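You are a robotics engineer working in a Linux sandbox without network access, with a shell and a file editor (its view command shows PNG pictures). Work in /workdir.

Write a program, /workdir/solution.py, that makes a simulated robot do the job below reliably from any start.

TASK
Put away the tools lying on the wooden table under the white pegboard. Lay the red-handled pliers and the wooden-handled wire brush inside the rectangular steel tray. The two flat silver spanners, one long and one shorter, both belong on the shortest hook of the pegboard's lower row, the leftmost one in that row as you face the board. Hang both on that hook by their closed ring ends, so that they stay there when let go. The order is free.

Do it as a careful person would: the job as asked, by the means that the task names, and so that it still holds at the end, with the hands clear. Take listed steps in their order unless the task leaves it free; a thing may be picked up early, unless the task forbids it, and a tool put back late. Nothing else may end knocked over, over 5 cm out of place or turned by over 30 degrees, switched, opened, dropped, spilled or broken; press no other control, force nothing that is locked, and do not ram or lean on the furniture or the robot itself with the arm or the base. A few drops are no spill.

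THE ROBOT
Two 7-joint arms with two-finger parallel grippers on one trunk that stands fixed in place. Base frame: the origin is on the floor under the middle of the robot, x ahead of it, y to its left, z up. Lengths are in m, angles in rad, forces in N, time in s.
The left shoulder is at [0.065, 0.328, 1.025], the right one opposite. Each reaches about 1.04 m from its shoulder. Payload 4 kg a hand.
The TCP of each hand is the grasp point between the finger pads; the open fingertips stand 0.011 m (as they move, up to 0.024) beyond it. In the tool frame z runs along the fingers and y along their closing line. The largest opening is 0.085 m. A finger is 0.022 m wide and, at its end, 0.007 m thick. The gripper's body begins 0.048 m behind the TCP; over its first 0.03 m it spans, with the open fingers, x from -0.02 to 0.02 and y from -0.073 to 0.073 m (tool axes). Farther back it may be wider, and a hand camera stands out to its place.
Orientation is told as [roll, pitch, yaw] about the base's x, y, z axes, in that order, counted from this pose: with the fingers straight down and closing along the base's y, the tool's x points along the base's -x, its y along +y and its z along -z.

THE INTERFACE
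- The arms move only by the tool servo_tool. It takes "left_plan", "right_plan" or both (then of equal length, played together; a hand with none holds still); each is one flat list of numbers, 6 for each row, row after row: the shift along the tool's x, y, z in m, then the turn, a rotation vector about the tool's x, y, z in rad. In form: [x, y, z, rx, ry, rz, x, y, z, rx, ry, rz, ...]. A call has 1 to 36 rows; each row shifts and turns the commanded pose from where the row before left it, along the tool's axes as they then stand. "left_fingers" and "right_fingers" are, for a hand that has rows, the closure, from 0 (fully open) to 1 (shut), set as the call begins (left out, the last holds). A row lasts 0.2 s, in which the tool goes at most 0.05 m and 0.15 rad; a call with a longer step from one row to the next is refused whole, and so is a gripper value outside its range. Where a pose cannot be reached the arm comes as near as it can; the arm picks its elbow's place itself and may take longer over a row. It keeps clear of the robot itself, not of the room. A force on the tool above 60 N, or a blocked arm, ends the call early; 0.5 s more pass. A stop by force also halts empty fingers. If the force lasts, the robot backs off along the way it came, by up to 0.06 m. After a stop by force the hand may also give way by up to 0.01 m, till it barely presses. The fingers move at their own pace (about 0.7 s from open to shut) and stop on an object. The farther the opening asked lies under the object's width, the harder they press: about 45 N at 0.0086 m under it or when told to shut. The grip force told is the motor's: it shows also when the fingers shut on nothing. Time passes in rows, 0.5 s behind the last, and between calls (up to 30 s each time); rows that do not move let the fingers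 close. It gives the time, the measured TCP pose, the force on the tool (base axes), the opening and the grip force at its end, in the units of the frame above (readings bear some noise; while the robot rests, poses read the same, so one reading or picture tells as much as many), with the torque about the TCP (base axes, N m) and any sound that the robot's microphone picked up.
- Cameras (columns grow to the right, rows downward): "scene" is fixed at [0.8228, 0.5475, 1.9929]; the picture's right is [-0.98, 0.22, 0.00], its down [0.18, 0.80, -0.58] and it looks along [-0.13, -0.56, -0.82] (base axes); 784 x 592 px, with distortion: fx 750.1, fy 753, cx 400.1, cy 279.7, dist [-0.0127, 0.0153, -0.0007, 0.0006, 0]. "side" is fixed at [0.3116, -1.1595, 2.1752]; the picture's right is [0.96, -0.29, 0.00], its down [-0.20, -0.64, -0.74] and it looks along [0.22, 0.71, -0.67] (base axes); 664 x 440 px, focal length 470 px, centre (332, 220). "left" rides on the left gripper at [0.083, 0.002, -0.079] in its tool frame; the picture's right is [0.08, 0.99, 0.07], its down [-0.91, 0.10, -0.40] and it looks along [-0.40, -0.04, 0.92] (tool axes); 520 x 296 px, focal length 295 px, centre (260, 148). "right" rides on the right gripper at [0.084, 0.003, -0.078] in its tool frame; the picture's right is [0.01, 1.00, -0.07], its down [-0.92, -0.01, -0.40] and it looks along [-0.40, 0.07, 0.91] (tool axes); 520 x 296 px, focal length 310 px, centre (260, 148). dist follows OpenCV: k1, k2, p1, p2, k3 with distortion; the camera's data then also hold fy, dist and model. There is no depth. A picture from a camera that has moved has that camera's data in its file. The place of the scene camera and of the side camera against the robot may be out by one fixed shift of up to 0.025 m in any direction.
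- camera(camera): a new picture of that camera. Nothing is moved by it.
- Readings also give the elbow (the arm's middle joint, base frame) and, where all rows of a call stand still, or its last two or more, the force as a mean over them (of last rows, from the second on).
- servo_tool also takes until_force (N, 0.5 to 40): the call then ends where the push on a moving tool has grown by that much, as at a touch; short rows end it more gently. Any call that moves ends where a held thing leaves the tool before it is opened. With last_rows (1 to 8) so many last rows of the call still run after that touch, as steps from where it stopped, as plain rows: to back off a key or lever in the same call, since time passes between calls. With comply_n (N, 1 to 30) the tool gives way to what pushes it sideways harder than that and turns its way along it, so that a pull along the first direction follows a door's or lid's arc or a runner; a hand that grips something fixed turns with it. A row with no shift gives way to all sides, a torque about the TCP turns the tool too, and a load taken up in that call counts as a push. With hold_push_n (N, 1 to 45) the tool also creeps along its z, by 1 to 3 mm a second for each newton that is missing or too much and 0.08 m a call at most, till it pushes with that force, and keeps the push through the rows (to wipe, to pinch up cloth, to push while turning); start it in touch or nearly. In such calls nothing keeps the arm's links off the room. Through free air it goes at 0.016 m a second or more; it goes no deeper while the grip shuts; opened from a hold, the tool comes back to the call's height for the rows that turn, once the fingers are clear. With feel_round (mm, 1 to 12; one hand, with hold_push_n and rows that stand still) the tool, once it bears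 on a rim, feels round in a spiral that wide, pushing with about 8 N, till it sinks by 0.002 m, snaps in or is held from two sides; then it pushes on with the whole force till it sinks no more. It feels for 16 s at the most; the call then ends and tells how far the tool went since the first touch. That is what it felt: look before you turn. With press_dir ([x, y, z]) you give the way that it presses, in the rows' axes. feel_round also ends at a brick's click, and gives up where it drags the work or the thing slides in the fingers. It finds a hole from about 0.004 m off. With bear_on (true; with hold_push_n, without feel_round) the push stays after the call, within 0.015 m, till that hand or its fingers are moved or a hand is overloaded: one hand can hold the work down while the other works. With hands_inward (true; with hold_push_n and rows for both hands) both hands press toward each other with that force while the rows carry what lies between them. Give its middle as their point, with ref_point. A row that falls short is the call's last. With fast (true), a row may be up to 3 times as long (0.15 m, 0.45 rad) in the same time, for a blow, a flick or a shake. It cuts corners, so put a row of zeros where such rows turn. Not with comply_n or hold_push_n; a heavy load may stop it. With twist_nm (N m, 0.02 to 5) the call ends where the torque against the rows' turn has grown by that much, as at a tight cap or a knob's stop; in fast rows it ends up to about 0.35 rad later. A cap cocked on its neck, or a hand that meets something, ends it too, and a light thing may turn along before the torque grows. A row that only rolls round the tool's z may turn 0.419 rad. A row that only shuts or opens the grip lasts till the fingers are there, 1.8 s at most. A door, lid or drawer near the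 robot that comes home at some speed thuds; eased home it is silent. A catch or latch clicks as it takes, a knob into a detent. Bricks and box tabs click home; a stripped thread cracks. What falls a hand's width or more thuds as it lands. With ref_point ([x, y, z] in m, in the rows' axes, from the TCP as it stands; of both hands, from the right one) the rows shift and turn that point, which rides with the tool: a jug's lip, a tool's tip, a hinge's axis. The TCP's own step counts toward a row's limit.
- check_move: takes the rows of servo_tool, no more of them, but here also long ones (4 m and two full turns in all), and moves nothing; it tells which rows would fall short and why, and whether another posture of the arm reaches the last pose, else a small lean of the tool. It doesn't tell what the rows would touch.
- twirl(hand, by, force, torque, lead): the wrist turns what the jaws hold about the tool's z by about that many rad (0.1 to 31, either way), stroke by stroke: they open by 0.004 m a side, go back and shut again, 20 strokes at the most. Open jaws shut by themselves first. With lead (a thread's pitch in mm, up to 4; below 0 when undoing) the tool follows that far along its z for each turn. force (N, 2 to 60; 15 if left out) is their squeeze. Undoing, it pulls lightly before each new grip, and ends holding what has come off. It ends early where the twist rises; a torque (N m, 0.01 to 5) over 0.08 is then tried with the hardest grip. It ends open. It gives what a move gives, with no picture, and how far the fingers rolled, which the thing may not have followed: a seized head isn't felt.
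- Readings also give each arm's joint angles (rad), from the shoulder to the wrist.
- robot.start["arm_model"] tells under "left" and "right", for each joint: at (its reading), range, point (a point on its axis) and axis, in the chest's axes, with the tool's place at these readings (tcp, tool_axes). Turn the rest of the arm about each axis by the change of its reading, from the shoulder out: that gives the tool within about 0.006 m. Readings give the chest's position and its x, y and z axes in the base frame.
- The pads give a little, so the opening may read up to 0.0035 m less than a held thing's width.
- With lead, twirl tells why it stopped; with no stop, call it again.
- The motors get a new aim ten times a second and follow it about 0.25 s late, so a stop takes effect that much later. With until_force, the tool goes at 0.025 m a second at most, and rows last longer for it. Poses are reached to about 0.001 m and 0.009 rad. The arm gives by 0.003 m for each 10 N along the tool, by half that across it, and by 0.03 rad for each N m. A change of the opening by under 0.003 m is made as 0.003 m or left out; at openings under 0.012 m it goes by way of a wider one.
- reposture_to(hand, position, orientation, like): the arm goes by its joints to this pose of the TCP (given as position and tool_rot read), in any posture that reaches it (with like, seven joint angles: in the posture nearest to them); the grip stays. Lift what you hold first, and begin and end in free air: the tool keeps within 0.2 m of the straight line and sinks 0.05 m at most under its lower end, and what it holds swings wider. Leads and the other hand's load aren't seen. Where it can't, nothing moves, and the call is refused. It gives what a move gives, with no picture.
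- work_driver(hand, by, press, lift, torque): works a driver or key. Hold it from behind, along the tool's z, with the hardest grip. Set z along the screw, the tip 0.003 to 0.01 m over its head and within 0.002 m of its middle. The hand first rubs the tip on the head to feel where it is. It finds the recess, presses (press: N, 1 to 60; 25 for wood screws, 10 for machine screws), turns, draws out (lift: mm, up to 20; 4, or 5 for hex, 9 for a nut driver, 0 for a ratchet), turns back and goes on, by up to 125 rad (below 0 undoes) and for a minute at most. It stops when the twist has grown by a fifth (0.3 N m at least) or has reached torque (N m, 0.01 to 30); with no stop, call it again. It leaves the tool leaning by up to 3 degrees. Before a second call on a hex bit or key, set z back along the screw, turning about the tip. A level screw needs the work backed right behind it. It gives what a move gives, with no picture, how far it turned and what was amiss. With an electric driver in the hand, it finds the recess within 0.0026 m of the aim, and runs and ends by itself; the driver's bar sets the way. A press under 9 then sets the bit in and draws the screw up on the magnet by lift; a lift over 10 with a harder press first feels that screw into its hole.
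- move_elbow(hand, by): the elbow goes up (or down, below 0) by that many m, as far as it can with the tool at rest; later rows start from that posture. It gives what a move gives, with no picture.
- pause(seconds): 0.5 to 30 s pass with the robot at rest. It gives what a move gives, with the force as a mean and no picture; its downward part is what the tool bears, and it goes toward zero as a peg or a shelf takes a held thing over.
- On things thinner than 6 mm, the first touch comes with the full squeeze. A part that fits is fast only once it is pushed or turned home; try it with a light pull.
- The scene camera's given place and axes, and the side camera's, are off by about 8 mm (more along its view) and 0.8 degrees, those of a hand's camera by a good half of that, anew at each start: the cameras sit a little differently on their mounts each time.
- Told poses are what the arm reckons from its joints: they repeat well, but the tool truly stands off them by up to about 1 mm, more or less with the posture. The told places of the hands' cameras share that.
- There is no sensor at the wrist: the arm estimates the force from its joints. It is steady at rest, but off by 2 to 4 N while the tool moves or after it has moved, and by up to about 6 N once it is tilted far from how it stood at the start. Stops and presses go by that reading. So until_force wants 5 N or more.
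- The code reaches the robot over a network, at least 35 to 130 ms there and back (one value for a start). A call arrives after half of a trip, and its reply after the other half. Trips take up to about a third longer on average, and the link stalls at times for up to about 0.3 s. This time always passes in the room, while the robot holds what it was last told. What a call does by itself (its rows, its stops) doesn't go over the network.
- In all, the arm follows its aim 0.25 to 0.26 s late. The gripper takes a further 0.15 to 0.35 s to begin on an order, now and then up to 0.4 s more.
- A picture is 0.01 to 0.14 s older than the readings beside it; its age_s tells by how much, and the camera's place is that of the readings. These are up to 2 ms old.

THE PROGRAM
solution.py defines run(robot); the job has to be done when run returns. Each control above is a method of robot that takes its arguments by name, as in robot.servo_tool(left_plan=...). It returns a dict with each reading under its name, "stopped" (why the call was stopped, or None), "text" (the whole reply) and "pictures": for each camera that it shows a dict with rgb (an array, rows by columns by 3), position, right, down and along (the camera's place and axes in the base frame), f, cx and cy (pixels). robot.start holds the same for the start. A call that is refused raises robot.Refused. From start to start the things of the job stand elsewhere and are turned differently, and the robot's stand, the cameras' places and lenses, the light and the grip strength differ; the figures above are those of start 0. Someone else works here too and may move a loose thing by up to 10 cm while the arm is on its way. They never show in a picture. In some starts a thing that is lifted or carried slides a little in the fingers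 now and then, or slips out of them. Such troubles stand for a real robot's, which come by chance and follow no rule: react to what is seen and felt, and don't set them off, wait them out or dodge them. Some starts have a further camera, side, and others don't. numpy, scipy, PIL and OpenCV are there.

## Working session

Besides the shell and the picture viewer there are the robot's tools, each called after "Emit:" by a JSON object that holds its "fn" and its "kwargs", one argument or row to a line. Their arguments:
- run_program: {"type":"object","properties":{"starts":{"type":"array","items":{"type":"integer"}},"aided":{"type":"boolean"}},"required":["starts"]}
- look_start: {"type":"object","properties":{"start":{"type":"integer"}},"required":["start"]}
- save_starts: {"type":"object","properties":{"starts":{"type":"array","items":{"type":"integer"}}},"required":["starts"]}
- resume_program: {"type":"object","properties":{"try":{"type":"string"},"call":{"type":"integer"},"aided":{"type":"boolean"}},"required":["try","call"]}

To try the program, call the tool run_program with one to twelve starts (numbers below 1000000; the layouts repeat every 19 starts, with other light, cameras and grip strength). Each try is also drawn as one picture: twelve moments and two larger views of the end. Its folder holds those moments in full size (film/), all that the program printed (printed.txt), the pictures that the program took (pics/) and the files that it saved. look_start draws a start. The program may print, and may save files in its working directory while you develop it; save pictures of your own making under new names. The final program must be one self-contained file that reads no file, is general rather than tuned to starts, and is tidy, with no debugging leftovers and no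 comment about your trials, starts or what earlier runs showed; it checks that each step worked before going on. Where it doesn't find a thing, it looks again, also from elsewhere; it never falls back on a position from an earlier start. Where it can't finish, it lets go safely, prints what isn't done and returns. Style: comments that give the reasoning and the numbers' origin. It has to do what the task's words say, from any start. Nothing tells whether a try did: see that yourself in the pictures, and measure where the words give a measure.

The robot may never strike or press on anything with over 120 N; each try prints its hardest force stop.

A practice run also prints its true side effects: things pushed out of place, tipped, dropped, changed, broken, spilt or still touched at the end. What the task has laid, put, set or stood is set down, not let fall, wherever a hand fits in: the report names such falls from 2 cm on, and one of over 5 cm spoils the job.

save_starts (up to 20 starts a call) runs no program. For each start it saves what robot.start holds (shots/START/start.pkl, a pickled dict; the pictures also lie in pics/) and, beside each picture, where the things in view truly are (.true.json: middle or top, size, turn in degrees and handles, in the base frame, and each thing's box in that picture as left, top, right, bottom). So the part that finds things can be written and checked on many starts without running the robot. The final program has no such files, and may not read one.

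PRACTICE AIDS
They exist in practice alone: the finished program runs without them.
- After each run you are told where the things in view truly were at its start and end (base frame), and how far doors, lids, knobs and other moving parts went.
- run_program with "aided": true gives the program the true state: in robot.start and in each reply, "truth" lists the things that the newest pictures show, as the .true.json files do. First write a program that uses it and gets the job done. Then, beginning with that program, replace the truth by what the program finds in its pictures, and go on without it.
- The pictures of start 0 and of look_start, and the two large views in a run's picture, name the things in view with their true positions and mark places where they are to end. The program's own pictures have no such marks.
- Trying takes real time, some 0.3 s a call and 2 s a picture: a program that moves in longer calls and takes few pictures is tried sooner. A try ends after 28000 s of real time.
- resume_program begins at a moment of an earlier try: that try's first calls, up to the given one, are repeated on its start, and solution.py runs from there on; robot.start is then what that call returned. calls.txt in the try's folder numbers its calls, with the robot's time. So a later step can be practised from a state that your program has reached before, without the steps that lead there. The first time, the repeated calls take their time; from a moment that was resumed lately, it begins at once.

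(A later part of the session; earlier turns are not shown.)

```bash
cd /workdir && cmp solution.py dev/final.py && echo same && python3 -m py_compile solution.py && wc -l solution.py && grep -nE "open\(|pickle|truth|imwrite|\.save\(|DEV|start [0-9]+|trial" solution.py | head -20; ls runs | tail -14
```

```text
same
2003 solution.py
035_start142
035_start143
036_start144
036_start145
036_start146
036_start147
036_start148
036_start149
036_start150
036_start151
036_start152
036_start153
036_start154
036_start155
```

View /workdir/runs/036_start145/film.png

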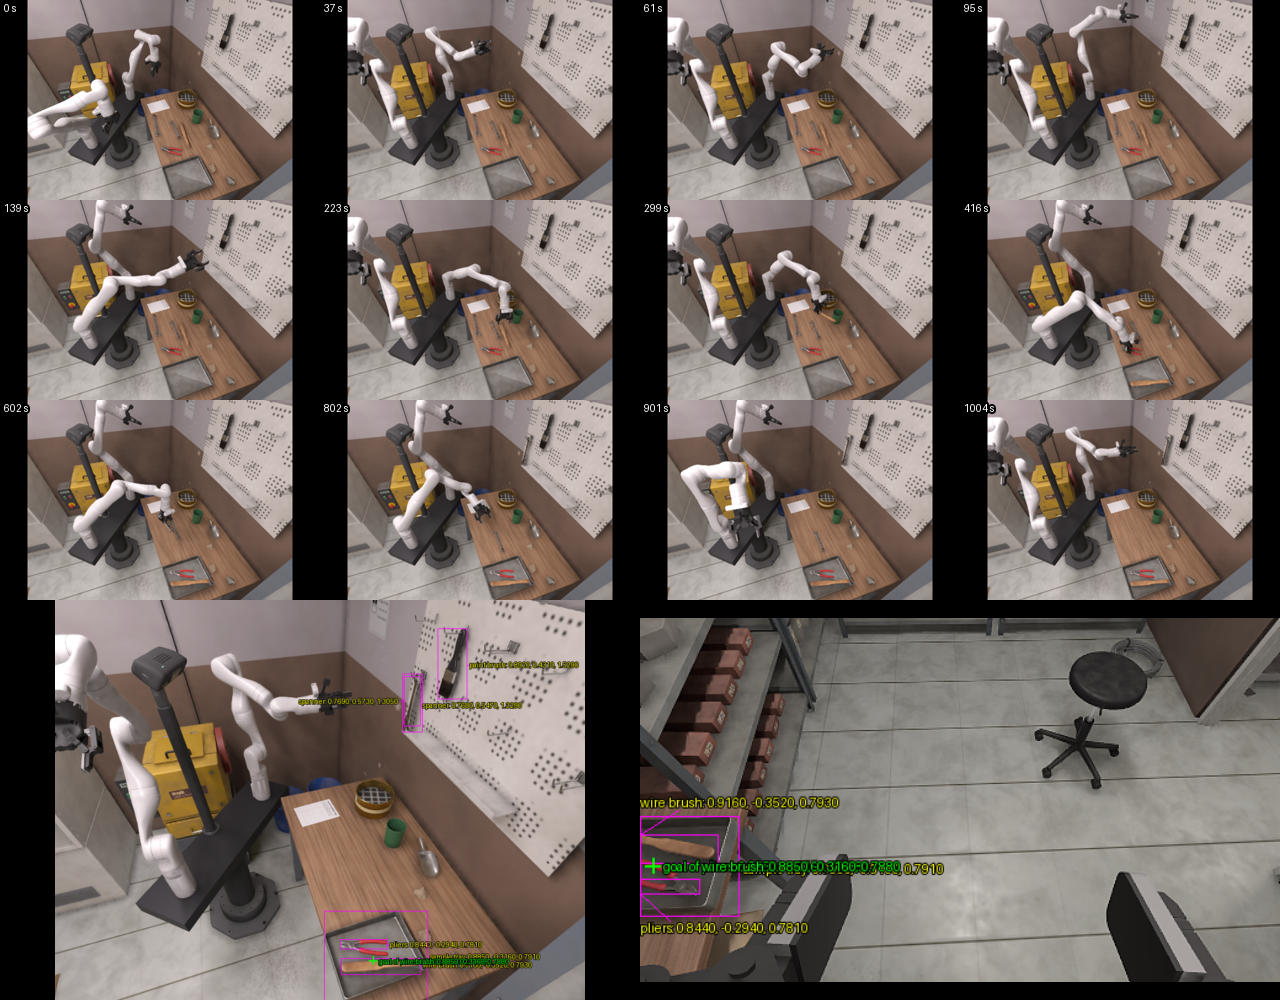

